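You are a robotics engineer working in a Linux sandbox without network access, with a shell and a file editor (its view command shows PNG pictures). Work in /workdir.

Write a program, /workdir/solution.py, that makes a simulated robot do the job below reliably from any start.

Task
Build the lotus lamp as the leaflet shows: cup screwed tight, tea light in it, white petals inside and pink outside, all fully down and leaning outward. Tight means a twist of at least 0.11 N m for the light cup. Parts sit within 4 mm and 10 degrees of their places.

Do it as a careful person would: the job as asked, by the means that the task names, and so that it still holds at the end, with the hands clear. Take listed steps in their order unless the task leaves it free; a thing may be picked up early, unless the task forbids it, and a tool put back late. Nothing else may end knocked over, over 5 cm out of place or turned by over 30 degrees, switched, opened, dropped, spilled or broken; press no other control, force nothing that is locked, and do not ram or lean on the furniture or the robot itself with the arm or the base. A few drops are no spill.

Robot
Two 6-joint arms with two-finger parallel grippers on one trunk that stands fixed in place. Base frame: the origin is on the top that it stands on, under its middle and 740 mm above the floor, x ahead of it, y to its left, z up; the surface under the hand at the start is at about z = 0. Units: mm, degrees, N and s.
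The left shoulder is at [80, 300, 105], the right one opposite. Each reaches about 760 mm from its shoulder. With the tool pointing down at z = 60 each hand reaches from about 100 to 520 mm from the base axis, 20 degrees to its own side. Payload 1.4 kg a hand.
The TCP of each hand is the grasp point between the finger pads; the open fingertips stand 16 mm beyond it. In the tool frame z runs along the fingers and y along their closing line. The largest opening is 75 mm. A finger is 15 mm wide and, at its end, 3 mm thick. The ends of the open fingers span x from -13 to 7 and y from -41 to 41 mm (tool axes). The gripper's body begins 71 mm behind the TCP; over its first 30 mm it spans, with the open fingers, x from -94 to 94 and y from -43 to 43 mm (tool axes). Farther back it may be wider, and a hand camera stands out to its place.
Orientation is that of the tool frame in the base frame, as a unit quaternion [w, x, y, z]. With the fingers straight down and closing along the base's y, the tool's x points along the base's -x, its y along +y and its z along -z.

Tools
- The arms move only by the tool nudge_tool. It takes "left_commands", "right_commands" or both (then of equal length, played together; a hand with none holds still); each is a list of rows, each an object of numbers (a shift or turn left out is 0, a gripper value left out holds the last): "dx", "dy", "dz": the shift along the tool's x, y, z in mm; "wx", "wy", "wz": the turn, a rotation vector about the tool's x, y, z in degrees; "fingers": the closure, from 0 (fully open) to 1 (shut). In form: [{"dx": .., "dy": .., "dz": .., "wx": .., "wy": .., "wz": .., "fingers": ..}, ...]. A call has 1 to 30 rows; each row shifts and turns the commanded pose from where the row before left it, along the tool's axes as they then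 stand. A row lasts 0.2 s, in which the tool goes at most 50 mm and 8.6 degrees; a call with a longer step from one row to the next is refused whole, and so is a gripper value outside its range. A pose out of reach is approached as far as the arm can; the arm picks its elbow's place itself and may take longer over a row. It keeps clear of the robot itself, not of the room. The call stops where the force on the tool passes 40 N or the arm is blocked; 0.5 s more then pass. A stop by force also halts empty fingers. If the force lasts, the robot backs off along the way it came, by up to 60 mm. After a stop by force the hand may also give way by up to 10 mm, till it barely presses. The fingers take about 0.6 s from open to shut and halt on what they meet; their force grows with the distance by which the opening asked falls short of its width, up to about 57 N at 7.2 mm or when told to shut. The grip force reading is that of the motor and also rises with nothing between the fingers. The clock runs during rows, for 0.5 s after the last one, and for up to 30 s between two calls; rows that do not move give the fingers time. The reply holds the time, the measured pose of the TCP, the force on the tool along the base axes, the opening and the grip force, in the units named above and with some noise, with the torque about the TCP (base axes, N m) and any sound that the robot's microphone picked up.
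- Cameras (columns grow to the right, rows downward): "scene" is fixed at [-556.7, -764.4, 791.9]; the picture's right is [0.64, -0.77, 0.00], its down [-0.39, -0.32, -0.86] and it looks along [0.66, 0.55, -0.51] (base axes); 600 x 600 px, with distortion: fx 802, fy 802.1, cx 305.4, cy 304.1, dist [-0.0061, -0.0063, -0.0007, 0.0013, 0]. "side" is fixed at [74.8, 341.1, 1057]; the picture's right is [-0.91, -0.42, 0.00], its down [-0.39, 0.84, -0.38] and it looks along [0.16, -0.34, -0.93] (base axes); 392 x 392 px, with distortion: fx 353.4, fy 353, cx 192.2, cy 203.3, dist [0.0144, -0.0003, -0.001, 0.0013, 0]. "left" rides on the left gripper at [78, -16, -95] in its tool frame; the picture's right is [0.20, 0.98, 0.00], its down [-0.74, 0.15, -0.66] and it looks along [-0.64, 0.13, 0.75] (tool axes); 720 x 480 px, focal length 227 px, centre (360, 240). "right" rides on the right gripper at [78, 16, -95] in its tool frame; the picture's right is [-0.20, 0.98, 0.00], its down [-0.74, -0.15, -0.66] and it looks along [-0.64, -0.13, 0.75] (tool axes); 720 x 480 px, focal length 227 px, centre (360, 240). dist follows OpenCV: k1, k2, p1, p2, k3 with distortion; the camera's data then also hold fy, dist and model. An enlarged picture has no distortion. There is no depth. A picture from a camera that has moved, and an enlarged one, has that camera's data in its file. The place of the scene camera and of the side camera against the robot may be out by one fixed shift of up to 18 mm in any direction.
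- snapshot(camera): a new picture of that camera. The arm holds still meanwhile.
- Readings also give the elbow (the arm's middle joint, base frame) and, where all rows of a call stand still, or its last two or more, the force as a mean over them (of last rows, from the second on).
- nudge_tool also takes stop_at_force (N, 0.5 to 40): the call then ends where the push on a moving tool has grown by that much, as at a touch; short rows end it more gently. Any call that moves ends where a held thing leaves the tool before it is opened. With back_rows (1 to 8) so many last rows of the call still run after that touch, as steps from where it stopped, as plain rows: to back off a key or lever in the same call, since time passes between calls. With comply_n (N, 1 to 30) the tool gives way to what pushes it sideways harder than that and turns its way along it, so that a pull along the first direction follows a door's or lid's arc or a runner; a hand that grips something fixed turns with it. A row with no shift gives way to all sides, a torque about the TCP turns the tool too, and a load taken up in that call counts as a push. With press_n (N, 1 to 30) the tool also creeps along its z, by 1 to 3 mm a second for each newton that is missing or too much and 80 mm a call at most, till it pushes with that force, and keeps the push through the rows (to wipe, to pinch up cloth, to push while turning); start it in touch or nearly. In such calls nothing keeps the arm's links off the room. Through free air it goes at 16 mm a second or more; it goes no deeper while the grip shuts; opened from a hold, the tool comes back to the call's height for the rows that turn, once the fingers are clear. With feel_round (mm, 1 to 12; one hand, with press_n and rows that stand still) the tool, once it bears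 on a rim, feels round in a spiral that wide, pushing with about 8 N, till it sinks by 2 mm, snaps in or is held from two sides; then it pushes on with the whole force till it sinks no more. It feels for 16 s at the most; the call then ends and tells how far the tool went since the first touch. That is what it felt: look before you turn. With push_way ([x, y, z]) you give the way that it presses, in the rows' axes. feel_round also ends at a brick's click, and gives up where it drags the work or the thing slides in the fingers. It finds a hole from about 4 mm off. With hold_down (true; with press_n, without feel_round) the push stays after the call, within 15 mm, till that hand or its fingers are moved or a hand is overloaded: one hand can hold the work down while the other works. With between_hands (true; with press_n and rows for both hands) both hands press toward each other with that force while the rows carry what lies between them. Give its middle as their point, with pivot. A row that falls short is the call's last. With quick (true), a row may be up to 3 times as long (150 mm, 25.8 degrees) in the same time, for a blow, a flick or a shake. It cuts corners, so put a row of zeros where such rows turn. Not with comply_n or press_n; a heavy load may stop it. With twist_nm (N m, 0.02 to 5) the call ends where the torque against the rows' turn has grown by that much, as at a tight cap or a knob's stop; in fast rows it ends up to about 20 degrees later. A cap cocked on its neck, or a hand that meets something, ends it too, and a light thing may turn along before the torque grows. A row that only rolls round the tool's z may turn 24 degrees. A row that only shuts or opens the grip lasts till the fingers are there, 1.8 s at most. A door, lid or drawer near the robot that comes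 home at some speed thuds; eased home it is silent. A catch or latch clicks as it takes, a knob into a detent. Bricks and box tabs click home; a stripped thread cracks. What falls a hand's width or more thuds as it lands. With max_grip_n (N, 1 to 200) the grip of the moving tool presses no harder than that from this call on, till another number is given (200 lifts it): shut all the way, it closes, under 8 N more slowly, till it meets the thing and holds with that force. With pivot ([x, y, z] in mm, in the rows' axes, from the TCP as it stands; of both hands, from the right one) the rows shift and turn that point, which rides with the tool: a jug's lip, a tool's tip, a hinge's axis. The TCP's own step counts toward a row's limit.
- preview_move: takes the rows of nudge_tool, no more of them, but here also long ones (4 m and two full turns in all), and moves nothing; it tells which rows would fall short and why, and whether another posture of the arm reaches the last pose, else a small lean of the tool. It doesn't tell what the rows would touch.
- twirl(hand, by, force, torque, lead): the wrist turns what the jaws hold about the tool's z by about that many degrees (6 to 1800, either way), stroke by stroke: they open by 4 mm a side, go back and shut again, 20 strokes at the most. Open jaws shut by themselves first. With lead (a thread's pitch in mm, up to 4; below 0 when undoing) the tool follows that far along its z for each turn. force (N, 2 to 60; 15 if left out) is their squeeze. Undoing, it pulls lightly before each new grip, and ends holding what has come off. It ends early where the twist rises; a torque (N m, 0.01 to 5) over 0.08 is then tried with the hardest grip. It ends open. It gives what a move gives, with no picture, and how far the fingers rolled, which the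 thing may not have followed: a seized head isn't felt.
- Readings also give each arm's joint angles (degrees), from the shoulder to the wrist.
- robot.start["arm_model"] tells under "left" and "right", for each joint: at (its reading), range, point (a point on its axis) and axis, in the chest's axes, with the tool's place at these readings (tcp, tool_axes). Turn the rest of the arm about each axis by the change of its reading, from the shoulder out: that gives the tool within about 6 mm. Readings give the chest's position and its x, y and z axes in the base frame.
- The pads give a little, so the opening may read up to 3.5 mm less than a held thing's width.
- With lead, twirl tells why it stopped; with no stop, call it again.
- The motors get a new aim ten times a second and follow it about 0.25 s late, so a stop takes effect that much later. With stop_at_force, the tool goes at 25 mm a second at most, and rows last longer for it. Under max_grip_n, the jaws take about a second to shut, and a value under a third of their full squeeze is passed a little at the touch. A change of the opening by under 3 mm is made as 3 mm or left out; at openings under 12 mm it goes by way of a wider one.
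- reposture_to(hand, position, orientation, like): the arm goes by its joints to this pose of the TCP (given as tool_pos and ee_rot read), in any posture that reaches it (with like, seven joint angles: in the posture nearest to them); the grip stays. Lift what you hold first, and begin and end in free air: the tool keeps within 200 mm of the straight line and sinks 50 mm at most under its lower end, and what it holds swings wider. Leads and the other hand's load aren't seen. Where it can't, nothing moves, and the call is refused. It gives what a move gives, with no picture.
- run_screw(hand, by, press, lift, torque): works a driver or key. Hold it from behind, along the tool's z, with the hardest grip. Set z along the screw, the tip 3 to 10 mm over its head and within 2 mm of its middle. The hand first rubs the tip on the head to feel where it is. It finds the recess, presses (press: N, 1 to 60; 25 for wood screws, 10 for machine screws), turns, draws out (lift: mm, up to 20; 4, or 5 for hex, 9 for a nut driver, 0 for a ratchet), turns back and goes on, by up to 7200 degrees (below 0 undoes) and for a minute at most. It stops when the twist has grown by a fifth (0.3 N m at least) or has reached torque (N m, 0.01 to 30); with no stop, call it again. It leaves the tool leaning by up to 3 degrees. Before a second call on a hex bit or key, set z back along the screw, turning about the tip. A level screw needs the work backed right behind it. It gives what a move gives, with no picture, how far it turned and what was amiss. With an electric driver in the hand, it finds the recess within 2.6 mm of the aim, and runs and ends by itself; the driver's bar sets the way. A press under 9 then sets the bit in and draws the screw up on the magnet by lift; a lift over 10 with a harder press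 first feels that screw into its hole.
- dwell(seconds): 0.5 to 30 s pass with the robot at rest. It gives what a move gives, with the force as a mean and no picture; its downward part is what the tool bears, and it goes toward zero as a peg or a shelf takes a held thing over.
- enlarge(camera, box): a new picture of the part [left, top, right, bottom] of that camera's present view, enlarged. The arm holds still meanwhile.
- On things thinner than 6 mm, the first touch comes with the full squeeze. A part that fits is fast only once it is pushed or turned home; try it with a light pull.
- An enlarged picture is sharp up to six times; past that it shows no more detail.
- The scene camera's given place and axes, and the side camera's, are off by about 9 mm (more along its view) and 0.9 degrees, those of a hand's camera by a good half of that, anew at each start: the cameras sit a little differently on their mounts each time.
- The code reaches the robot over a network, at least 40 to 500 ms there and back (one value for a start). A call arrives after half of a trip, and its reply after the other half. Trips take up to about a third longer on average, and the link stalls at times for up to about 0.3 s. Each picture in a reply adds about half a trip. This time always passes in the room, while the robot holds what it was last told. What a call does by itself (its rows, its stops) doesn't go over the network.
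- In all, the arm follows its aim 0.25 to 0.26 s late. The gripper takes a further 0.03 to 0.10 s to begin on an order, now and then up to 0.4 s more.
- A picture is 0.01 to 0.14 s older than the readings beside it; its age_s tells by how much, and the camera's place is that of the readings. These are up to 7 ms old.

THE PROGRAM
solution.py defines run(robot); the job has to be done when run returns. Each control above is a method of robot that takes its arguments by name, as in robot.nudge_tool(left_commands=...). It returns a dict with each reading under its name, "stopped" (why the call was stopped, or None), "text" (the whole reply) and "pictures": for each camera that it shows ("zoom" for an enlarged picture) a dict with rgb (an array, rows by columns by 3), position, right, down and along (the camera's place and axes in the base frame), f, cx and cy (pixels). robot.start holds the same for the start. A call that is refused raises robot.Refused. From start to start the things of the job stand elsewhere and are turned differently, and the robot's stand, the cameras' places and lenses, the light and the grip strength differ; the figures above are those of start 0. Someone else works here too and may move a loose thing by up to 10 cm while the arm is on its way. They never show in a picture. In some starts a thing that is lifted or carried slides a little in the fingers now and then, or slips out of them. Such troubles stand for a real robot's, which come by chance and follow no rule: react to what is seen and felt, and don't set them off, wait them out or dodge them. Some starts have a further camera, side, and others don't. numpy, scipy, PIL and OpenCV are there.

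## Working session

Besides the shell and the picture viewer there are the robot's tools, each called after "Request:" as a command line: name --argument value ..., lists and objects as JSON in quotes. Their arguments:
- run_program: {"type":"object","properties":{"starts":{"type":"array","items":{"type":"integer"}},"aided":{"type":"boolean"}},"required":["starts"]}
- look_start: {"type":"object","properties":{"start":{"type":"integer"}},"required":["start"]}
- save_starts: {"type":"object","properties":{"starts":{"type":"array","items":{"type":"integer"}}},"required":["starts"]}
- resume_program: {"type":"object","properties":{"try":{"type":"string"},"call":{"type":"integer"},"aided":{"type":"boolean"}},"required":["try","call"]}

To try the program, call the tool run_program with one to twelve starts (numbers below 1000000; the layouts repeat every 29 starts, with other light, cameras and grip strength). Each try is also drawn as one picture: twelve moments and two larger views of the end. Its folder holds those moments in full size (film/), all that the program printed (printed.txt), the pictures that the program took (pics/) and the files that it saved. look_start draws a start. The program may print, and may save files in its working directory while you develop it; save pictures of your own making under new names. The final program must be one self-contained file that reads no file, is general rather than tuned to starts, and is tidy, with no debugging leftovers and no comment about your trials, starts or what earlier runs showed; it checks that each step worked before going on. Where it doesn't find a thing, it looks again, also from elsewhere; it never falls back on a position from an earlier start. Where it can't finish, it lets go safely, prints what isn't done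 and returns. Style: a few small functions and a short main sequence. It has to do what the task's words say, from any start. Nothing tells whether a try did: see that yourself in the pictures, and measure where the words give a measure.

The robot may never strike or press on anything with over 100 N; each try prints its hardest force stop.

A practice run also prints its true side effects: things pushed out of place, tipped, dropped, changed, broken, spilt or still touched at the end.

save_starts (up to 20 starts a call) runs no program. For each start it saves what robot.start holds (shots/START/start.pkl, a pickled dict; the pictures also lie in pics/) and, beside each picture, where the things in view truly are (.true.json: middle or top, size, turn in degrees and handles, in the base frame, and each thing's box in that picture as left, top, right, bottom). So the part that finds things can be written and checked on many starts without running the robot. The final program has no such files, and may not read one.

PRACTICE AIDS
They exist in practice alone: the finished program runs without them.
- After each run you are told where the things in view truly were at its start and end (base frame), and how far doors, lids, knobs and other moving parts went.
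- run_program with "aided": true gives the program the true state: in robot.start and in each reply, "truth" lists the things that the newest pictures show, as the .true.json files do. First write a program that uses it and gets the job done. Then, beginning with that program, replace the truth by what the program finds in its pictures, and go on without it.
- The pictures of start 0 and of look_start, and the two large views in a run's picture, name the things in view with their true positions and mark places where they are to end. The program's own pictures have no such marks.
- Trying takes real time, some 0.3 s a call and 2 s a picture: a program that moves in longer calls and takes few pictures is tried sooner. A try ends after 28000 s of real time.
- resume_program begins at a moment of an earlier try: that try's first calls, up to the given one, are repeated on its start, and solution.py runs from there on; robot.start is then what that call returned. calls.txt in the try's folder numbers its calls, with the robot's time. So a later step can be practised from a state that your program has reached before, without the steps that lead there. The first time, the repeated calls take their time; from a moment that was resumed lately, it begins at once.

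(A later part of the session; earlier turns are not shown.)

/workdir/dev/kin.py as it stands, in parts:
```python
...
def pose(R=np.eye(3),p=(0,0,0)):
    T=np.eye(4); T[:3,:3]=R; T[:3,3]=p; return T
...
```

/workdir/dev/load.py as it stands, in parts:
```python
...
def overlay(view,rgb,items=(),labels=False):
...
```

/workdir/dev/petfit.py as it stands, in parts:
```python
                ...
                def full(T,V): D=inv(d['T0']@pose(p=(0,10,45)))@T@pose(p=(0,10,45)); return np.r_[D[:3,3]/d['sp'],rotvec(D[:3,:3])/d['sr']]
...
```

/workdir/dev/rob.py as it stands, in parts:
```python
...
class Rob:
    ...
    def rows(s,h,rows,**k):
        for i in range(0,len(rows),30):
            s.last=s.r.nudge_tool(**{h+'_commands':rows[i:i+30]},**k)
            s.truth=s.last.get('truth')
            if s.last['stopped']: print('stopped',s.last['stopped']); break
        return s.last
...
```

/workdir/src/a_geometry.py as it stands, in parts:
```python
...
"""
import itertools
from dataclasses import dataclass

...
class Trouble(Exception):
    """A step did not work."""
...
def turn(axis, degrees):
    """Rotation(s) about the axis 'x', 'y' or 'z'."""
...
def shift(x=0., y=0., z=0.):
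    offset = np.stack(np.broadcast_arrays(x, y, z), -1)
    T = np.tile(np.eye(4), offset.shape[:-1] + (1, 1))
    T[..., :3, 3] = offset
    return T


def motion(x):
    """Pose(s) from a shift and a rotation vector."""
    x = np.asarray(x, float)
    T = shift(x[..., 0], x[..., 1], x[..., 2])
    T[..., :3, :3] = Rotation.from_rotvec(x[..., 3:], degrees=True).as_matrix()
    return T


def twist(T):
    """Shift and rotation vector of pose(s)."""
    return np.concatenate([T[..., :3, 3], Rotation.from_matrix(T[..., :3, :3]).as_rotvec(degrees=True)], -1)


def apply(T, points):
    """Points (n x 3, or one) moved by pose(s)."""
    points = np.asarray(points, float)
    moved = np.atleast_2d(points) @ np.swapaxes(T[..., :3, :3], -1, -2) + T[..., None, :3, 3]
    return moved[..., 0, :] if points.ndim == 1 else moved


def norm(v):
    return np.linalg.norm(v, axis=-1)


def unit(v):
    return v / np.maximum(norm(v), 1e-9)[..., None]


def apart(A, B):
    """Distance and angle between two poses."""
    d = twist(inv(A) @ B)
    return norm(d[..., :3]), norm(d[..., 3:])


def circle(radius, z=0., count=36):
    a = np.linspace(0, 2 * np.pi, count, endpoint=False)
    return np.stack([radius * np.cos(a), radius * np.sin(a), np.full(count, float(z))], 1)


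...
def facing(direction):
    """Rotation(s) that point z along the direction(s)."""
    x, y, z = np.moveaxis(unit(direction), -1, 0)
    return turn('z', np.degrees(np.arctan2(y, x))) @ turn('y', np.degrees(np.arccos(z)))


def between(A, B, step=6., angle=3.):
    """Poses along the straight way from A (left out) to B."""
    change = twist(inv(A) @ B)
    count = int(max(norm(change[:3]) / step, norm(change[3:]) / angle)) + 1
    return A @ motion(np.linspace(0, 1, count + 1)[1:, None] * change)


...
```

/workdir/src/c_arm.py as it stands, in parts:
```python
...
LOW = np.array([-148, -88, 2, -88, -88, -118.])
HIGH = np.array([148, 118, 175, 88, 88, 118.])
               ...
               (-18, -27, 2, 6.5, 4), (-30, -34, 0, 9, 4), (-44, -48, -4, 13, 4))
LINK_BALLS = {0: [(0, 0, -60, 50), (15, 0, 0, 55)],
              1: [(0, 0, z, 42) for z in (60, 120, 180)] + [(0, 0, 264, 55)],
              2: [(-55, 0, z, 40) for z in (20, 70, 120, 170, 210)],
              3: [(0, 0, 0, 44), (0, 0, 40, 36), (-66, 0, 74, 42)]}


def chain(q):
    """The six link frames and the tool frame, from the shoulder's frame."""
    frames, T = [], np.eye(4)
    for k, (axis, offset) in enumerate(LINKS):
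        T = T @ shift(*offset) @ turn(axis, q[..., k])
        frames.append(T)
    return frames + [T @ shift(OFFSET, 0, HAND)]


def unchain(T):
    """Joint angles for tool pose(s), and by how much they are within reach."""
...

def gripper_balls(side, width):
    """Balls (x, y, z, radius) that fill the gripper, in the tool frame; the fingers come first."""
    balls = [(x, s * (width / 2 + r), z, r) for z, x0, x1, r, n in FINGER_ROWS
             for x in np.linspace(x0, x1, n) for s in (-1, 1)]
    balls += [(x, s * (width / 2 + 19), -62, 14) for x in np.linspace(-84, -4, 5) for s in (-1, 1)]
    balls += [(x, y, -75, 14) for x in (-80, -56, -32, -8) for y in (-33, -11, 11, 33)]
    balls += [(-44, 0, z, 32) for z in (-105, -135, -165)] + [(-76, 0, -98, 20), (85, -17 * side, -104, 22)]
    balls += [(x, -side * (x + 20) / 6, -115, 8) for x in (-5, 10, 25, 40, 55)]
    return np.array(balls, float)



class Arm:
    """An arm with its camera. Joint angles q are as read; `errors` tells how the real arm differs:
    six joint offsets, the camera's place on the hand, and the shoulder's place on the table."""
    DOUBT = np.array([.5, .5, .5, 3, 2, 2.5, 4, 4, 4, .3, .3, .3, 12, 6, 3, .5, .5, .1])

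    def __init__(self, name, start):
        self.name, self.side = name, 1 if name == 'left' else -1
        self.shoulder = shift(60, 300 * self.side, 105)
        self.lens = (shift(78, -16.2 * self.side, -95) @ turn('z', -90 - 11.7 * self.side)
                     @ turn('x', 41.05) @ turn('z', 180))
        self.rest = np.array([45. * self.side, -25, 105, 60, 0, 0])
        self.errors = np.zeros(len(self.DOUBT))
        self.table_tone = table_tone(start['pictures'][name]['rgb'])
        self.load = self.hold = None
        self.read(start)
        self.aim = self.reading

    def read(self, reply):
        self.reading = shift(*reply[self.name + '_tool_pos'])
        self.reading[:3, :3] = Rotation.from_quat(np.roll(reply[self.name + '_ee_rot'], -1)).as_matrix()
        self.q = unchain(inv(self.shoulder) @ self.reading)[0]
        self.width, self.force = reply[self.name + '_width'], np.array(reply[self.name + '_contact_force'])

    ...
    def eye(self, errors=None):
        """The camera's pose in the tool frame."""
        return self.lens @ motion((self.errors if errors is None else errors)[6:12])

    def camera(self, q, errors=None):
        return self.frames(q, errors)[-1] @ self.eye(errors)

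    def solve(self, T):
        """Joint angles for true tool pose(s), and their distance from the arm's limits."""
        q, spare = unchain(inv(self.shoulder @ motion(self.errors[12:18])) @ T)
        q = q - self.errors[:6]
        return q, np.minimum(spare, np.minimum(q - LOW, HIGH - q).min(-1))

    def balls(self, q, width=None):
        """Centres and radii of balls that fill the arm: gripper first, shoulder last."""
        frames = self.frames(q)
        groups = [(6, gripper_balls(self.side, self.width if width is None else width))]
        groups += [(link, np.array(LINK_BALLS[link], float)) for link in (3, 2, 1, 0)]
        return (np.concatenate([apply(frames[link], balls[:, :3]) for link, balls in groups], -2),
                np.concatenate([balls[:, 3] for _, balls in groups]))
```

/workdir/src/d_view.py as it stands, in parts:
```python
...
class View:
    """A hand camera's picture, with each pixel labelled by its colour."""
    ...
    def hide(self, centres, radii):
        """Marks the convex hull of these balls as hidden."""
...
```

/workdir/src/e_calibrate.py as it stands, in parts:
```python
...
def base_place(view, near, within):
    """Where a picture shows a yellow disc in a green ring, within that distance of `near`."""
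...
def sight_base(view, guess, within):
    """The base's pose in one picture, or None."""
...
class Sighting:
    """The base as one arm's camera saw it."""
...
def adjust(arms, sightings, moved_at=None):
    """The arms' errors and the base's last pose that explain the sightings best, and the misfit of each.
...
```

View /workdir/dev/v.png

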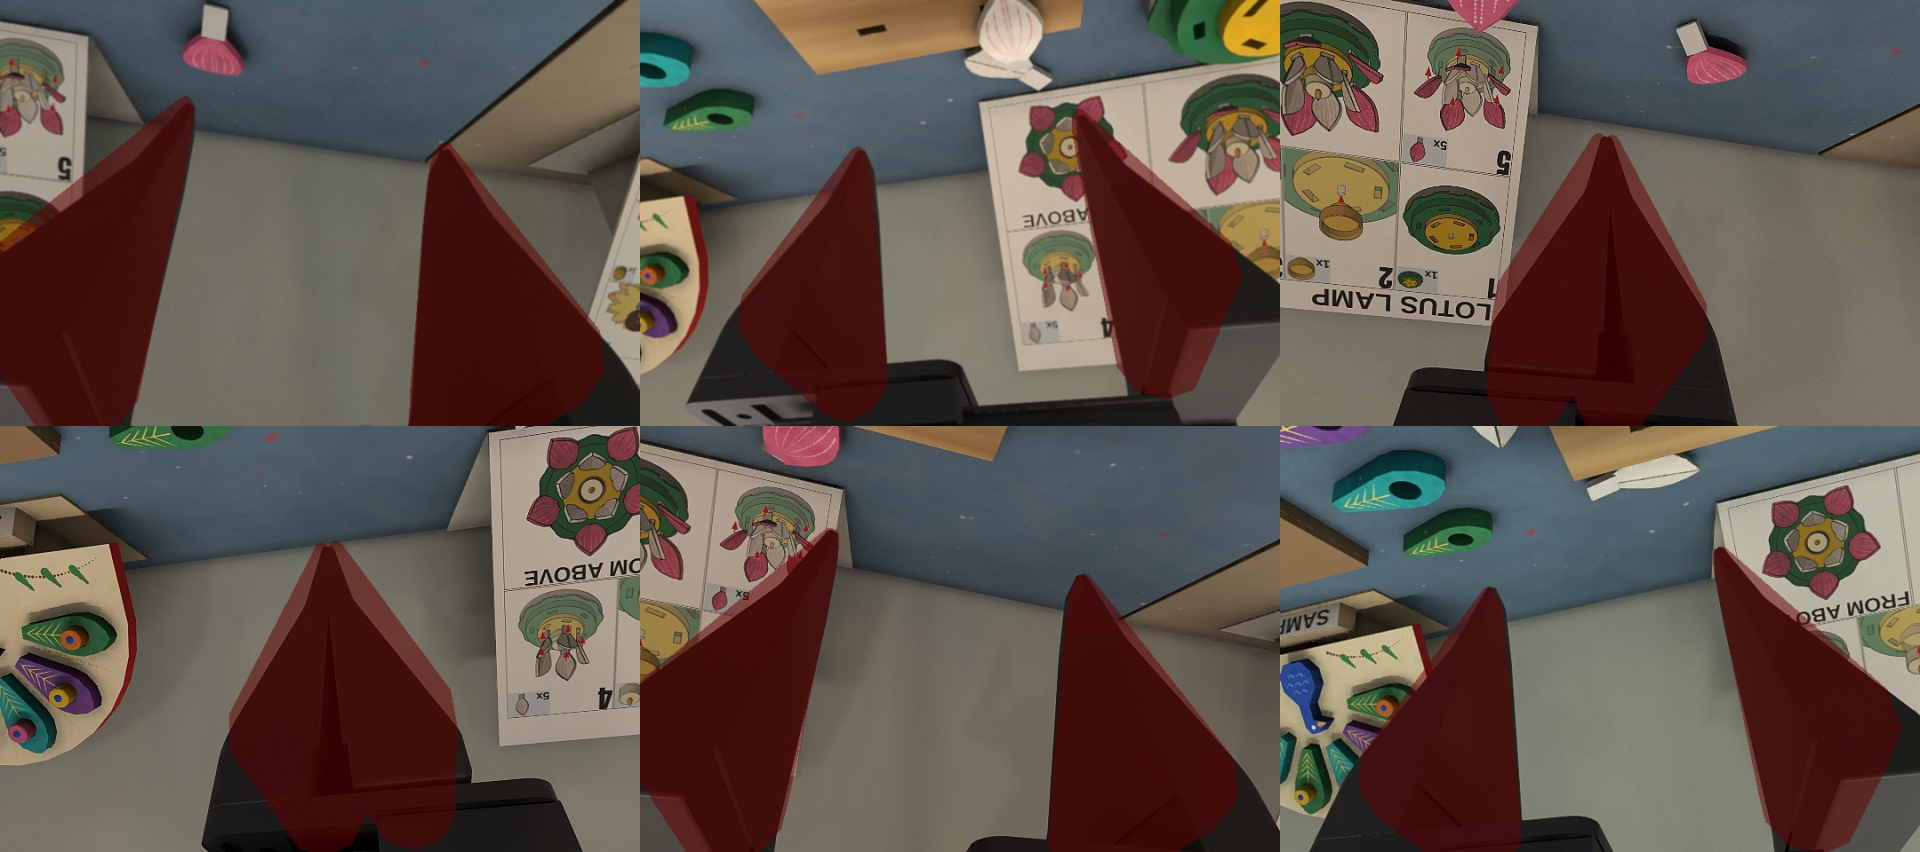

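```bash
cd /workdir; python3 - <<'E'
s=open('src/c_arm.py').read()
s=s.replace("DOUBT = np.array([.5, .5, .5, 3, 2, 2.5, 4, 4, 4, .3,","DOUBT = np.array([.5, .5, .5, 3, 2, 2.5, 3, 3, 8, .3,")
s=s.replace('''def chain(q):''','''FINGERS, GRIPPER = slice(0, 54), slice(0, 90)
LUMPS = [slice(0, 64, 2), slice(1, 64, 2), slice(64, 84), slice(84, 90),
         slice(90, 93), slice(93, 98), slice(98, 102), slice(102, 104)]
LEVERS = np.radians([400, 450, 350, 220, 200, 110])


def chain(q):''')
s=s.replace("(15, 0, 0, 55)],\n              1:","(15, 0, 0, 55)],\n              1:").replace("(-66, 0, 74, 42)]}\n\n\nFINGERS","(-66, 0, 74, 42)]}\nFINGERS")
open('src/c_arm.py','w').write(s)
E
cat > src/f_cell.py <<'E'


# ---------------------------------------------------------------- moving and looking

def joint_line(start, end, step):
    count = int(norm((end - start) * LEVERS) / step) + 1
    return np.linspace(start, end, count + 1)[1:]


def ball_gaps(centres, radii, others, other_radii):
    """For each ball, the gap to the nearest of the others."""
    gaps = np.full(centres.shape[:-1], 99.)
    reach = radii[:, None] + 30
    near = ((centres > (others - other_radii[:, None]).min(0) - reach)
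            & (centres < (others + other_radii[:, None]).max(0) + reach)).all(-1)
    gaps[near] = (cdist(centres[near], others) - other_radii).min(1)
    return np.where(near, gaps - radii, 99.)


class Cell:
    """The robot in its room. It moves the arms clear of all that is known to be there."""
    MAST = np.vstack([circle(45, 20), circle(45, 60), *[circle(30, z, 12) for z in range(80, 500, 20)]])
    ACROSS = np.arange(-900, 901, 10.)

    def __init__(self, robot):
        self.robot = robot
        self.arms = [Arm(name, robot.start) for name in ('left', 'right')]
        self.floor, self.wall = 100., np.full(len(self.ACROSS), 520.)
        self.obstacles = {}
        self.put('mast', self.MAST)

    def other(self, arm):
        return self.arms[arm is self.arms[0]]

    def put(self, key, points):
        """Enters an obstacle; with None, takes it out."""
        self.obstacles.pop(key, None)
        if points is not None:
            self.obstacles[key] = points
        self.tree = cKDTree(np.vstack(list(self.obstacles.values())))

    def room_gaps(self, points):
        """Distances from the table, the things on it and the leaflet that leans back behind them."""
        x, y, z = np.moveaxis(points, -1, 0)
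        gaps = np.minimum(z - self.floor, .9 * (np.interp(y, self.ACROSS, self.wall) + .45 * z - x))
        low = (z < 220) | (x < 120)
        gaps[low] = np.minimum(gaps[low], self.tree.query(points[low], distance_upper_bound=80)[0])
        return gaps

    def clearance(self, arm, q, width=None, laden=True, alone=False):
        """The least gap of the arm and its load at these joint angles; more room is left far from the fingertips."""
        centres, radii = arm.balls(q, width)
        tool = arm.tool(q)
        radii = radii + np.minimum(.03 * norm(arm.balls(arm.rest, width)[0] - arm.tool(arm.rest)[:3, 3]), 8)
        own = norm(centres[..., 64:90:2, None, :] - centres[..., None, 98:, :]) - radii[64:90:2, None] - radii[98:]
        centres, radii = centres[..., :102, :], radii[:102]
        if laden and arm.load:
            centres = np.concatenate([centres, apply(tool @ arm.hold, arm.load.balls)], -2)
            radii = np.r_[radii, np.full(len(arm.load.balls), 2.)]
        gaps = self.room_gaps(centres) - radii
        if not alone:
            gaps = np.minimum(gaps, ball_gaps(centres, radii, *self.other(arm).body()))
        return np.minimum(gaps.min(-1), own.min((-1, -2)) + 10)

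    def command(self, tool, **arguments):
        reply = getattr(self.robot, tool)(**arguments)
        for arm in self.arms:
            arm.read(reply)
            if reply.get('stopped') or max(apart(arm.aim, arm.reading) / np.array([12, 3])) > 1:
                arm.aim = arm.reading
        return reply

    def follow(self, arm, path, **options):
        """Drives through these joint angles, a row each. Tells why it stopped, or None."""
        for poses in np.array_split(arm.shoulder @ chain(np.array(path))[-1], (len(path) + 29) // 30):
            steps = twist(inv(np.concatenate([[arm.aim], poses[:-1]])) @ poses)
            arm.aim = poses[-1]
            stopped = self.rows(arm, [dict(zip(('dx', 'dy', 'dz', 'wx', 'wy', 'wz'), step)) for step in steps.tolist()], **options)
            if stopped:
                return stopped
        return None

    def rows(self, arm, rows, **options):
        return self.command('nudge_tool', **{arm.name + '_commands': rows}, **options)['stopped']

    def open_to(self, arm, width):
        self.rows(arm, [{'fingers': float(np.clip(1 - width / 75, 0, 1))}])

    def shut(self, arm, force):
        self.rows(arm, [{'fingers': 1.}], max_grip_n=force)

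    def aimed(self, arm):
        return unchain(inv(arm.shoulder) @ arm.aim)[0]

    def slide(self, arm, pose, step=20., **options):
        """Moves the tool straight to a true pose."""
        path, spare = arm.solve(between(arm.tool(self.aimed(arm)), pose, step, min(step, 7)))
        if spare.min() < -2:
            raise Trouble('the straight way leaves the reach of the arm')
        return self.follow(arm, path, **options)

    def route(self, arm, goal):
        """Joint angles to pass on a free way to the goal."""
        ends = np.array([arm.q, goal])
        tight = np.minimum(self.clearance(arm, ends), 12) - 1.5

        def free(start, end):
            path = joint_line(start, end, 10)
            wanted = np.minimum((tight + .1 * norm((path[:, None] - ends) * LEVERS)).min(1), 12)
            return all((self.clearance(arm, path[i::4]) > wanted[i::4]).all() for i in range(min(4, len(path))))

        if free(*ends):
            return [goal]
        trees = [[[end]] for end in ends]
        for attempt in range(500):
            spread = np.array([10, 12, 12, 15, 15, 20]) * (.5 + attempt / 50) ** .5
            share = RNG.choice([0, .5, 1])
            via = np.clip(ends[0] + share * (ends[1] - ends[0]) + [0, -12, 0, 0, 0, 0] + spread * RNG.normal(size=6), LOW + 3, HIGH - 3)
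            if self.clearance(arm, via) < 12 or unchain(chain(via)[-1])[1] < 3 or not np.allclose(unchain(chain(via)[-1])[0], via):
                continue
            ways = [next((way + [via] for way in [tree[0], *sorted(tree[1:], key=lambda w: norm((w[-1] - via) * LEVERS))[:2]]
                          if free(way[-1], via)), None) for tree in trees]
            if all(ways):
                return ways[0][1:] + ways[1][-2::-1]
            for tree, way in zip(trees, ways):
                tree += [way] if way else []
        raise Trouble('no free way for the %s arm' % arm.name)

    def travel(self, arm, goal):
        path, start = [], self.aimed(arm)
        for end in self.route(arm, goal):
            fine = np.linspace(start, end, 201)
            poses = chain(fine)[-1]
            distance, angle = apart(poses[:-1], poses[1:])
            effort = np.r_[0, np.cumsum(np.maximum(distance / 45, angle / 8))]
            path += [*fine[np.searchsorted(effort, np.linspace(0, effort[-1], int(effort[-1]) + 2)[1:] - 1e-9)], end]
            start = end
        stopped = self.follow(arm, path[:-1])
        if stopped or norm((arm.q - goal) * LEVERS) > 25:
            raise Trouble('the %s arm was held up: %s' % (arm.name, stopped))

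    def park(self, arm):
        if abs(arm.q - arm.rest).max() > 3:
            self.travel(arm, arm.rest)

    def look(self, arm, target=None, radius=None):
        """A picture from the arm's camera, enlarged around the target if there is one."""
        if target is None:
            picture = self.robot.snapshot(camera=arm.name)['pictures'][arm.name]
        else:
            x, y, z = apply(inv(arm.camera(arm.q)), target)
            half = np.clip(227 * radius * norm([x, y, z]) / z ** 2, 40, 240) * np.array([1.5, 1])
            middle = np.clip(227 * np.array([x, y]) / z + (360, 240), half, (720, 480) - half)
            box = [int(edge) for edge in (*(middle - half), *(middle + half))]
            picture = self.robot.enlarge(camera=arm.name, box=box)['pictures']['zoom']
        view = View(arm, picture)
        for body in self.arms:
            centres, radii = body.balls(body.q)
            for lump in LUMPS[:3] + LUMPS[3 + 2 * (body is arm):]:
                view.hide(centres[lump], radii[lump] * 1.15 + .7)
        return view

    def viewpoints(self, arm, target, near, far, elevation=30., count=4000):
        """Free joint angles from which the camera sees the target, and the directions it is seen from."""
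        ways = unit(RNG.normal(size=(count, 3)) + [0, 0, .7])
        ways = ways[ways[:, 2] > np.sin(np.radians(elevation))]
        roll, down, aside, distance = RNG.uniform((0, -35, -35, near), (360, -14, 35, far), (len(ways), 4)).T
        cameras = shift(*(target + ways * distance[:, None]).T) @ facing(-ways) @ turn('z', roll) @ turn('y', aside) @ turn('x', down)
        q, spare = arm.solve(cameras @ inv(arm.eye()))
        q, ways, distance = [values[spare > 4][:300] for values in (q, ways, distance)]
        sight = target + ways[:, None] * (distance[:, None] * np.linspace(.25, 1, 10))[..., None]
        centres, radii = arm.balls(q)
        unblocked = (norm(sight[:, :, None] - centres[:, None, 93:]) - radii[93:]).min((1, 2)) > 25
        unblocked &= ball_gaps(sight, np.zeros(10), *self.other(arm).balls(self.other(arm).q)).min(1) > 8
        good = unblocked & (self.clearance(arm, q) > 14)
        return q[good], ways[good]
E
python3 - <<'E'
s=open('/workdir/src/c_arm.py').read()
s+='''
    def body(self):
        """Balls that fill the arm as it stands, with its load."""
        centres, radii = self.balls(self.q)
        if not self.load:
            return centres, radii
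        load = apply(self.tool() @ self.hold, self.load.balls)
        return np.vstack([centres, load]), np.r_[radii, np.full(len(load), 2.)]
'''
open('/workdir/src/c_arm.py','w').write(s)
E
cat > src/g_setup.py <<'E'


def telling_views(cell, arm, target, count):
    """Viewpoints on the base that together tell most about the arm's errors, in a short order."""
    q, _ = cell.viewpoints(arm, target, 150, max(300, norm(target - arm.shoulder[:3, 3]) - 250), 38, 12000)
    if not len(q):
        raise Trouble('the %s arm cannot see the base' % arm.name)
    top = shift(*target)
    seen = inv(arm.camera(q)) @ top
    slopes = np.stack([twist(inv(top) @ arm.camera(q, arm.errors + change) @ seen) for change in np.diag(Arm.DOUBT)], -1)
    slopes /= np.array([.4, .4, .5, .2, .2, .15])[:, None] * np.maximum(norm(seen[:, :3, 3]) / 200, 1)[:, None, None]
    gains, known, chosen = slopes.transpose(0, 2, 1) @ slopes, np.eye(len(Arm.DOUBT)), []
    for _ in range(count):
        best = np.linalg.slogdet(known + gains)[1].argmax()
        known, chosen = known + gains[best], chosen + [q[best]]
    return short_order(arm.q, chosen)


def short_order(start, stops):
    stops, ordered = list(stops), [start]
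    while stops:
        ordered.append(stops.pop(np.argmin([abs(stop - ordered[-1]).max() for stop in stops])))
    return ordered[1:]


def search_base(cell, arm):
    """Looks over the table till the base is in view."""
    middle = np.array([400., 80, 50])
    for attempt in range(8):
        q, ways = cell.viewpoints(arm, middle + attempt * RNG.normal(0, 20, 3) * [1, 2, 0], 280, 420, 35)
        cell.travel(arm, q[(norm((q - arm.q) * LEVERS) - 500 * ways[:, 2]).argmin()])
        view = cell.look(arm)
        place = base_place(view, middle, 300)
        if place is not None and place[0, 3] < 560:
            return place
    raise Trouble('the base is not to be seen')


def calibrate(cell):
    """Learns both arms' errors from many looks at the base, and returns the base's pose."""
    sightings, base = [], None
    for arm, count in zip(cell.arms * 3, (2, 7, 6, 1, 3, 3)):
        cell.park(cell.other(arm))
        base = search_base(cell, arm) if base is None else base
        for q in telling_views(cell, arm, apply(base, BASE.centre), count):
            cell.travel(arm, q)
            for radius, within in ((105, 45), (230, 140)):
                view = cell.look(arm, apply(base, BASE.centre), radius)
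                found = sight_base(view, base, within)
                if found:
                    sightings.append(Sighting.of(view, found))
                    base = shift(*found.pose[:2, 3]) @ turn('z', twist(found.pose)[5])
                    break
        if min(sum(s.arm is arm for s in sightings) for arm in cell.arms) < 6 or count > 3:
            continue
        cost, errors, base, misfits = adjust(cell.arms, sightings)
        if misfits.max() > 8:
            cost, errors, base, misfits = min((adjust(cell.arms, sightings, k) for k in range(1, len(sightings))), key=lambda r: r[0])
        if misfits.max() <= 8:
            cell.arms[0].errors, cell.arms[1].errors = errors
            return base
        sightings.pop(misfits.argmax())
    raise Trouble('the arms could not be calibrated')
E
cat > dev/hooks.py <<'E'
# development hooks: log of calls, overlays
import load
from load import *
class Log:
    def __init__(s,robot): s.r=robot; s.start=robot.start; s.Refused=robot.Refused; s.truth=robot.start.get('truth'); s.f=open('log.txt','w'); s.n=0; s.rgb=None; s.known={}
    def say(s,*a): print(*a,file=s.f,flush=True)
    def __getattr__(s,k):
        def call(**a):
            r=getattr(s.r,k)(**a); s.n+=1; s.last=r
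            if r.get('truth'): s.truth=r['truth']
            if k in('snapshot','enlarge'): s.rgb=list(r['pictures'].values())[0]['rgb']
            else:
                h='left' if 'left_commands' in a or a.get('hand')=='left' else 'right'
                s.say(f"#{s.n} t={r['time']} {k} {h} n={len(a.get(h+'_commands',()))}",{x:y for x,y in a.items() if 'commands' not in x} or '',r[h+'_tool_pos'],'F',r[h+'_contact_force'],'M',r[h+'_moment'],'w',r[h+'_width'],r[h+'_finger_force'],'STOP '+str(r['stopped']) if r['stopped'] else '')
                extra=[l for l in r['text'].split('\n') if not l.startswith(('left_','right_','time','chest'))]
                if extra: s.say('    |',' | '.join(extra)[:600])
            return r
        return call
_look=Cell.look
def look(cell,arm,*a,**k):
    v=_look(cell,arm,*a,**k); v.rgb=cell.robot.rgb; v.n=cell.robot.n; return v
Cell.look=look
_follow=Cell.follow
def follow(cell,arm,path,**k):
    r=_follow(cell,arm,path,**k); T=arm.shoulder@chain(np.array(path[-1]))[-1]
    cell.robot.say('    lag',arm.reading[:3,3]-T[:3,3],twist(arm.reading@inv(T))[3:],'q',arm.q.round(0)); return r
Cell.follow=follow
def snap(view,items,name=''):
    cv2.imwrite(f'o{view.n:03d}{name}.jpg',overlay(view,view.rgb,items))
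E
cat > solution.py <<'E'
import sys
sys.path.insert(0,'/workdir/dev')
from hooks import *
_adj=load.adjust
def adj(*a):
    r=_adj(*a); print('adjust',a[2:],round(r[0]),r[3].round(1)); return r
load.adjust=adj
def run(robot):
    R=Log(robot); cell=Cell(R); t=time.time()
    base=calibrate(cell)
    for a in cell.arms: cell.park(a); print(a.errors)
    print(twist(base),R.n,R.last['time'],time.time()-t,time.process_time())
    pickle.dump(dict(errors=[a.errors for a in cell.arms],tones=[a.table_tone for a in cell.arms],aims=[a.aim for a in cell.arms],base=base,n=R.n,truth=robot.start.get('truth')),open('cal.pkl','wb'))
E
```

```text
(no output)
```

Request:
run_program --starts '[0,5,12]' --aided true

```text
start 0: the program crashed; ended at 0 s after 0 calls; force stops 0; side effects: none; picture: runs/008_start0/film.png
truly, at the start (base frame, mm): lotus base middle [387.0, 7.0, 32.0], turned 94.0 degrees; lotus petal middle [273.0, 288.0, 24.0], turned -112.0 degrees; lotus petal middle [301.0, 412.0, 4.0], turned 36.0 degrees; lotus petal middle [165.0, -50.0, 4.0], turned -142.0 degrees; lotus petal middle [499.0, 151.0, 4.0], turned 177.0 degrees; lotus petal middle [349.0, 134.0, 23.0], turned -2.0 degrees; lotus petal middle [531.0, -272.0, 4.0], turned -66.0 degrees; lotus petal middle [104.0, -152.0, 11.0], turned 57.0 degrees; lotus petal middle [401.0, -358.0, 11.0], turned -80.0 degrees; lotus petal middle [206.0, -285.0, 4.0], turned 92.0 degrees; lotus petal middle [206.0, -148.0, 11.0], turned -162.0 degrees; battery tea light middle [248.0, 9.0, 23.0], turned -107.0 degrees; light cup middle [195.0, 187.0, 14.0], turned -120.0 degrees; petal rack middle [347.0, 225.0, 14.0], turned -90.0 degrees; petal rack middle [347.0, -225.0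, 14.0], turned -90.0 degrees; tail feather middle [407.0, -457.0, 10.0], turned -2.0 degrees
truly, at the end (base frame, mm): lotus base middle [387.0, 7.0, 32.0], turned 94.0 degrees; lotus petal middle [273.0, 288.0, 24.0], turned -112.0 degrees; lotus petal middle [301.0, 412.0, 4.0], turned 36.0 degrees; lotus petal middle [165.0, -50.0, 4.0], turned -142.0 degrees; lotus petal middle [499.0, 151.0, 4.0], turned 177.0 degrees; lotus petal middle [349.0, 134.0, 23.0], turned -2.0 degrees; lotus petal middle [531.0, -272.0, 4.0], turned -66.0 degrees; lotus petal middle [104.0, -152.0, 11.0], turned 57.0 degrees; lotus petal middle [401.0, -358.0, 11.0], turned -80.0 degrees; lotus petal middle [206.0, -285.0, 4.0], turned 92.0 degrees; lotus petal middle [206.0, -148.0, 11.0], turned -162.0 degrees; battery tea light middle [248.0, 9.0, 23.0], turned -107.0 degrees; light cup middle [195.0, 187.0, 14.0], turned -120.0 degrees; petal rack middle [347.0, 225.0, 14.0], turned -90.0 degrees; petal rack middle [347.0, -225.0, 14.0], turned -90.0 degrees; tail feather middle [407.0, -457.0, 10.0], turned -2.0 degrees
Traceback (most recent call last):
  File "solution.py", line 10, in run
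    base=calibrate(cell)
  File "/workdir/src/g_setup.py", line 43, in calibrate
    cell.park(cell.other(arm))
    ~~~~~~~~~^^^^^^^^^^^^^^^^^
  File "/workdir/src/f_cell.py", line 144, in park
    self.travel(arm, arm.rest)
    ~~~~~~~~~~~^^^^^^^^^^^^^^^
  File "/workdir/src/f_cell.py", line 131, in travel
    for end in self.route(arm, goal):
               ~~~~~~~~~~^^^^^^^^^^^
  File "/workdir/src/f_cell.py", line 127, in route
    raise Trouble('no free way for the %s arm' % arm.name)
load.Trouble: no free way for the right arm

start 5: the program crashed; ended at 0 s after 0 calls; force stops 0; side effects: none; picture: runs/008_start5/film.png
truly, at the start (base frame, mm): lotus base middle [438.0, 223.0, 32.0], turned -180.0 degrees; lotus petal middle [120.0, 504.0, 4.0], turned -12.0 degrees; lotus petal middle [353.0, 622.0, 4.0], turned 48.0 degrees; lotus petal middle [260.0, 247.0, 4.0], turned -70.0 degrees; lotus petal middle [173.0, 365.0, 4.0], turned -42.0 degrees; lotus petal middle [500.0, 344.0, 4.0], turned -159.0 degrees; lotus petal middle [188.0, 73.0, 11.0], turned 37.0 degrees; lotus petal middle [509.0, -81.0, 11.0], turned 32.0 degrees; lotus petal middle [500.0, 69.0, 11.0], turned 45.0 degrees; lotus petal middle [367.0, 100.0, 11.0], turned 108.0 degrees; lotus petal middle [371.0, -209.0, 4.0], turned 180.0 degrees; battery tea light middle [194.0, -69.0, 23.0], turned -118.0 degrees; light cup middle [164.0, 197.0, 14.0], turned 24.0 degrees; tail feather middle [408.0, -258.0, 10.0], turned -4.0 degrees; tail feather middle [334.0, -258.0, 10.0], turned 2.0 degrees; tail feather middle [482.0, -257.0, 10.0], turned 2.0 degrees
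truly, at the end (base frame, mm): lotus base middle [438.0, 223.0, 32.0], turned -180.0 degrees; lotus petal middle [120.0, 504.0, 4.0], turned -12.0 degrees; lotus petal middle [353.0, 622.0, 4.0], turned 48.0 degrees; lotus petal middle [260.0, 247.0, 4.0], turned -70.0 degrees; lotus petal middle [173.0, 365.0, 4.0], turned -42.0 degrees; lotus petal middle [500.0, 344.0, 4.0], turned -159.0 degrees; lotus petal middle [188.0, 73.0, 11.0], turned 37.0 degrees; lotus petal middle [509.0, -81.0, 11.0], turned 32.0 degrees; lotus petal middle [500.0, 69.0, 11.0], turned 45.0 degrees; lotus petal middle [367.0, 100.0, 11.0], turned 108.0 degrees; lotus petal middle [371.0, -209.0, 4.0], turned 180.0 degrees; battery tea light middle [194.0, -69.0, 23.0], turned -118.0 degrees; light cup middle [164.0, 197.0, 14.0], turned 24.0 degrees; tail feather middle [408.0, -258.0, 10.0], turned -4.0 degrees; tail feather middle [334.0, -258.0, 10.0], turned 2.0 degrees; tail feather middle [482.0, -257.0, 10.0], turned 2.0 degrees
Traceback (most recent call last):
  File "solution.py", line 10, in run
    base=calibrate(cell)
  File "/workdir/src/g_setup.py", line 43, in calibrate
    cell.park(cell.other(arm))
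    ~~~~~~~~~^^^^^^^^^^^^^^^^^
  File "/workdir/src/f_cell.py", line 144, in park
    self.travel(arm, arm.rest)
    ~~~~~~~~~~~^^^^^^^^^^^^^^^
  File "/workdir/src/f_cell.py", line 131, in travel
    for end in self.route(arm, goal):
               ~~~~~~~~~~^^^^^^^^^^^
  File "/workdir/src/f_cell.py", line 127, in route
    raise Trouble('no free way for the %s arm' % arm.name)
load.Trouble: no free way for the right arm

start 12: the program crashed; ended at 0 s after 0 calls; force stops 0; side effects: none; picture: runs/008_start12/film.png
truly, at the start (base frame, mm): lotus base middle [403.0, 43.0, 32.0], turned 103.0 degrees; lotus petal middle [322.0, 435.0, 4.0], turned -122.0 degrees; lotus petal middle [184.0, 433.0, 4.0], turned 82.0 degrees; lotus petal middle [490.0, 225.0, 4.0], turned -26.0 degrees; lotus petal middle [151.0, 197.0, 4.0], turned 115.0 degrees; lotus petal middle [508.0, 352.0, 4.0], turned -157.0 degrees; lotus petal middle [248.0, 75.0, 11.0], turned -100.0 degrees; lotus petal middle [578.0, -256.0, 11.0], turned -18.0 degrees; lotus petal middle [387.0, -271.0, 27.0], turned -9.0 degrees; lotus petal middle [491.0, -123.0, 11.0], turned -34.0 degrees; lotus petal middle [139.0, -203.0, 11.0], turned 180.0 degrees; battery tea light middle [181.0, 74.0, 23.0], turned -91.0 degrees; light cup middle [196.0, -11.0, 14.0], turned 123.0 degrees; petal rack middle [347.0, 275.0, 14.0], turned -90.0 degrees; tail feather middle [407.0, -407.0, 10.0], turned -2.0 degrees; tail feather middle [335.0, -407.0, 10.0], turned 1.0 degrees
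truly, at the end (base frame, mm): lotus base middle [403.0, 43.0, 32.0], turned 103.0 degrees; lotus petal middle [322.0, 435.0, 4.0], turned -122.0 degrees; lotus petal middle [184.0, 433.0, 4.0], turned 82.0 degrees; lotus petal middle [490.0, 225.0, 4.0], turned -26.0 degrees; lotus petal middle [151.0, 197.0, 4.0], turned 115.0 degrees; lotus petal middle [508.0, 352.0, 4.0], turned -157.0 degrees; lotus petal middle [248.0, 75.0, 11.0], turned -100.0 degrees; lotus petal middle [578.0, -256.0, 11.0], turned -18.0 degrees; lotus petal middle [387.0, -271.0, 27.0], turned -9.0 degrees; lotus petal middle [491.0, -123.0, 11.0], turned -34.0 degrees; lotus petal middle [139.0, -203.0, 11.0], turned 180.0 degrees; battery tea light middle [181.0, 74.0, 23.0], turned -91.0 degrees; light cup middle [196.0, -11.0, 14.0], turned 123.0 degrees; petal rack middle [347.0, 275.0, 14.0], turned -90.0 degrees; tail feather middle [407.0, -407.0, 10.0], turned -2.0 degrees; tail feather middle [335.0, -407.0, 10.0], turned 1.0 degrees
Traceback (most recent call last):
  File "solution.py", line 10, in run
    base=calibrate(cell)
  File "/workdir/src/g_setup.py", line 43, in calibrate
    cell.park(cell.other(arm))
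    ~~~~~~~~~^^^^^^^^^^^^^^^^^
  File "/workdir/src/f_cell.py", line 144, in park
    self.travel(arm, arm.rest)
    ~~~~~~~~~~~^^^^^^^^^^^^^^^
  File "/workdir/src/f_cell.py", line 131, in travel
    for end in self.route(arm, goal):
               ~~~~~~~~~~^^^^^^^^^^^
  File "/workdir/src/f_cell.py", line 127, in route
    raise Trouble('no free way for the %s arm' % arm.name)
load.Trouble: no free way for the right arm
```

```bash
cd /workdir; cat > dev/fake.py <<'E'
from load import *
class Fake:
    """kinematics only"""
    Refused=ValueError
    def __init__(s,n):
        s.start=pickle.load(open(f'/workdir/shots/{n}/start.pkl','rb')); s.T={}; s.w={}; s.t=0; s.n=0
        for h in('left','right'): s.T[h]=Arm(h,s.start).reading; s.w[h]=75.
    def reply(s):
        r=dict(stopped=None,time=s.t,text='')
        for h,T in s.T.items():
            r[h+'_tool_pos']=T[:3,3].copy(); r[h+'_ee_rot']=np.roll(Rotation.from_matrix(T[:3,:3]).as_quat(),1); r[h+'_width']=s.w[h]; r[h+'_contact_force']=[0,0,0]
        return r
    def nudge_tool(s,**a):
        s.n+=1
        for h in s.T:
            rows=a.get(h+'_commands',()); assert len(rows)<=30
            for r in rows:
                x=np.array([r.get(k,0.) for k in('dx','dy','dz','wx','wy','wz')]); assert norm(x[:3])<=50 and norm(x[3:])<=8.6,x
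                s.T[h]=s.T[h]@motion(x); s.t+=.2
                if 'fingers' in r: s.w[h]=75*(1-r['fingers'])
        s.t+=.5
        return s.reply()
E
cat > dev/t3.py <<'E'
import sys; sys.path.insert(0,'/workdir/dev')
from fake import *
c=Cell(Fake(0))
for a in c.arms:
    print(c.clearance(a,np.array([a.q,a.rest])),a.q,a.tool(a.rest)[:3,3])
    C,R=a.balls(a.q); g=c.room_gaps(C)-R; print(g.round(0))
E
python3 dev/t3.py
```

```text
[9.48 9.38] [-0.22 24.76 72.72 82.4   0.34 -0.56] [244.04 484.04 233.73]
[  16.   16.   16.   16.   16.   16.   22.   22.   22.   22.   22.   22.   22.   22.   29.   28.   29.   28.   29.   28.   29.   28.   36.   35.   36.   35.   36.   35.   36.   35.   44.   43.   44.
   43.   44.   43.   44.   43.   53.   53.   53.   53.   53.   53.   53.   53.   63.   63.   63.   63.   63.   63.   63.   63.   80.   80.   80.   80.   80.   80.   80.   80.   80.   80.   93.   93.
   93.   93.   93.   93.   93.   93.   93.   93.   93.   93.   93.   93.   93.   93.  105.  135.  159.  110.  114.  139.  139.  139.  139.  139.  178.  169.   90.  257.  250.  244.  237.  213.   17.
   72.  126.  190. -105.  -50.]
[9.51 9.38] [ 0.21 24.71 72.95 81.88 -0.34  0.33] [ 244.04 -484.04  233.73]
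[  15.   15.   15.   15.   15.   15.   21.   22.   21.   21.   21.   21.   21.   21.   27.   28.   27.   28.   27.   28.   27.   28.   34.   35.   34.   35.   34.   35.   34.   35.   42.   43.   42.
   43.   42.   43.   42.   43.   52.   53.   52.   52.   52.   52.   52.   52.   62.   63.   62.   63.   62.   62.   62.   62.   79.   80.   79.   80.   79.   80.   79.   80.   79.   79.   92.   93.
   93.   93.   92.   92.   93.   93.   92.   92.   92.   92.   92.   92.   92.   92.  104.  134.  158.  110.  112.  138.  138.  138.  138.  138.  177.  169.   90.  257.  250.  243.  237.  213.   18.
   72.  127.  190. -105.  -50.]
```

```bash
cd /workdir; python3 - <<'E'
s=open('src/c_arm.py').read()
s=s.replace("1: [(0, 0, z, 42) for z in (60, 120, 180)] + [(0, 0, 264, 55)],","1: [(0, 0, 264, 55)] + [(0, 0, z, 42) for z in (180, 120, 60)],")
s=s.replace("""        self.aim = self.reading

    def read""","""        self.aim = self.reading
        self.padding = np.minimum(.03 * norm(self.balls(self.rest, 0)[0] - self.tool(self.rest)[:3, 3]), 8)

    def read""")
s=s.replace("def gripper_balls(side, width):","@functools.lru_cache(64)\ndef gripper_balls(side, width):")
open('src/c_arm.py','w').write(s)
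s=open('src/a_geometry.py').read()
s=s.replace("import itertools\n","import functools\nimport itertools\n")
open('src/a_geometry.py','w').write(s)
s=open('src/f_cell.py').read()
s=s.replace("""        tool = arm.tool(q)
        radii = radii + np.minimum(.03 * norm(arm.balls(arm.rest, width)[0] - arm.tool(arm.rest)[:3, 3]), 8)
""","""        radii = radii + arm.padding
""").replace("apply(tool @ arm.hold","apply(arm.tool(q) @ arm.hold").replace("centres[..., :102, :], radii[:102]","centres[..., :101, :], radii[:101]")
open('src/f_cell.py','w').write(s)
E
cat > dev/t3.py <<'E'
import sys; sys.path.insert(0,'/workdir/dev')
from fake import *
for B in ((387,7),(438,223),(394,-111),(400,285)):
    R=Fake(0); c=Cell(R); t=time.time()
    for a in c.arms:
        c.park(c.other(a))
        q,w=c.viewpoints(a,np.array([400,80,50.]),280,420,35); print(len(q))
        Q=telling_views(c,a,np.array([*B,53.]),7); print(np.array(Q).round(0),norm(a.camera(np.array(Q))[:,:3,3]-[*B,53]))
        for q in Q: c.travel(a,q)
        print(R.t,R.n,time.time()-t)
E
python3 dev/t3.py
```

```text
146
[[ -57.   43.   51.   73.  -48.   37.]
 [ -41.   42.   42.   74.   16.   80.]
 [ -62.   -5.  127.   -2.  -36.   78.]
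 [  -7.   -1.  125.   -2.   74.  -47.]
 [ -24.   38.   56.   61.   21.  -65.]
 [ -23.    5.  106.   71.   36. -111.]
 [ -38.  -25.  145.   -5.  -10.  -84.]] [198.53 187.84 217.39 274.15 201.14 220.33 218.98]
24.999999999999954 8 0.09823822975158691
134
[[ 16.  35.  77.  33. -68.  33.]
 [ 16.  35.  77.  33. -68.  33.]
 [ 54. -26. 152. -16.  37.  91.]
 [ 49.  35.  55.  74.  40. 100.]
 [ 63.  22.  89.  35.  61. -24.]
 [ 57.  33.  59.  74.  10. -77.]
 [ 35. -13. 125.  10. -31. -98.]] [195.91 195.91 227.38 182.66 184.13 195.74 226.49]
45.40000000000009 16 0.16375064849853516
146
[[-31.  34.  65.  77. -45.  39.]
 [ -2.  29.  64.  82.  37. 106.]
 [ -2.  29.  64.  82.  37. 106.]
 [-49. -20. 144.  -8. -46.  78.]
 [ 26.  14. 106.  28.  65. -36.]
 [ -1.  20.  74.  81.  -6. -76.]
 [-23. -40. 157.  -8. -37. -85.]] [210.3  183.11 183.11 223.37 220.82 193.22 209.21]
23.59999999999996 8 0.08384513854980469
108
[[  39.   56.   39.   27.  -48.   37.]
 [  39.   56.   39.   27.  -48.   37.]
 [  49.   23.   99.  -10.   15.   91.]
 [  65.   53.   34.   53.   43.   92.]
 [  70.   39.   71.    1.   36.  -71.]
 [  59.   51.   45.   31.   -4.  -92.]
 [  45.   41.   61.   27.  -47. -110.]] [198.45 198.45 202.66 211.26 211.09 166.88 203.48]Traceback (most recent call last):
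  File "/workdir/dev/t3.py", line 9, in <module>
    for q in Q: c.travel(a,q)
                ~~~~~~~~^^^^^
  File "/workdir/src/f_cell.py", line 137, in travel
    stopped = self.follow(arm, path[:-1])
  File "/workdir/src/f_cell.py", line 77, in follow
    stopped = self.rows(arm, [dict(zip(('dx', 'dy', 'dz', 'wx', 'wy', 'wz'), step)) for step in steps.tolist()], **options)
  File "/workdir/src/f_cell.py", line 83, in rows
    return self.command('nudge_tool', **{arm.name + '_commands': rows}, **options)['stopped']
           ~~~~~~~~~~~~^^^^^^^^^^^^^^^^^^^^^^^^^^^^^^^^^^^^^^^^^^^^^^^^^^^^^^^^^^^
  File "/workdir/src/f_cell.py", line 65, in command
    reply = getattr(self.robot, tool)(**arguments)
  File "/workdir/dev/fake.py", line 18, in nudge_tool
    x=np.array([r.get(k,0.) for k in('dx','dy','dz','wx','wy','wz')]); assert norm(x[:3])<=50 and norm(x[3:])<=8.6,x
                                                                              ^^^^^^^^^^^^^^^^^^^^^^^^^^^^^^^^^^^^
AssertionError: [ 3.52  2.84  4.04 -1.51 -0.89 -8.48]
```

```bash
cd /workdir; python3 - <<'E'
s=open('src/f_cell.py').read()
s=s.replace("""            fine = np.linspace(start, end, 201)
            poses = chain(fine)[-1]
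""","""            shares = np.linspace(0, 1, 101)
            poses = chain(start + shares[:, None] * (end - start))[-1]
""").replace("""            path += [*fine[np.searchsorted(effort, np.linspace(0, effort[-1], int(effort[-1]) + 2)[1:] - 1e-9)], end]
""","""            shares = np.interp(np.linspace(0, effort[-1], int(effort[-1]) + 2)[1:], effort, shares)
            path += [*(start + shares[:, None] * (end - start)), end]
""")
open('src/f_cell.py','w').write(s)
s=open('src/g_setup.py').read()
s=s.replace("""        known, chosen = known + gains[best], chosen + [q[best]]
""","""        known, chosen = known + gains[best], chosen + [q[best]]
        gains[best] = 0
""")
open('src/g_setup.py','w').write(s)
E
python3 dev/t3.py | grep -v '^ *\[' 
```

```text
146
24.999999999999954 8 0.09423208236694336
134
47.60000000000011 16 0.16184544563293457
161
21.799999999999965 8 0.06634116172790527
133
45.20000000000009 16 0.13114166259765625
155
24.399999999999956 8 0.07651185989379883
128
49.00000000000013 16 0.1501297950744629
167
25.399999999999952 8 0.07537555694580078
125
45.00000000000007 16 0.14092206954956055
```

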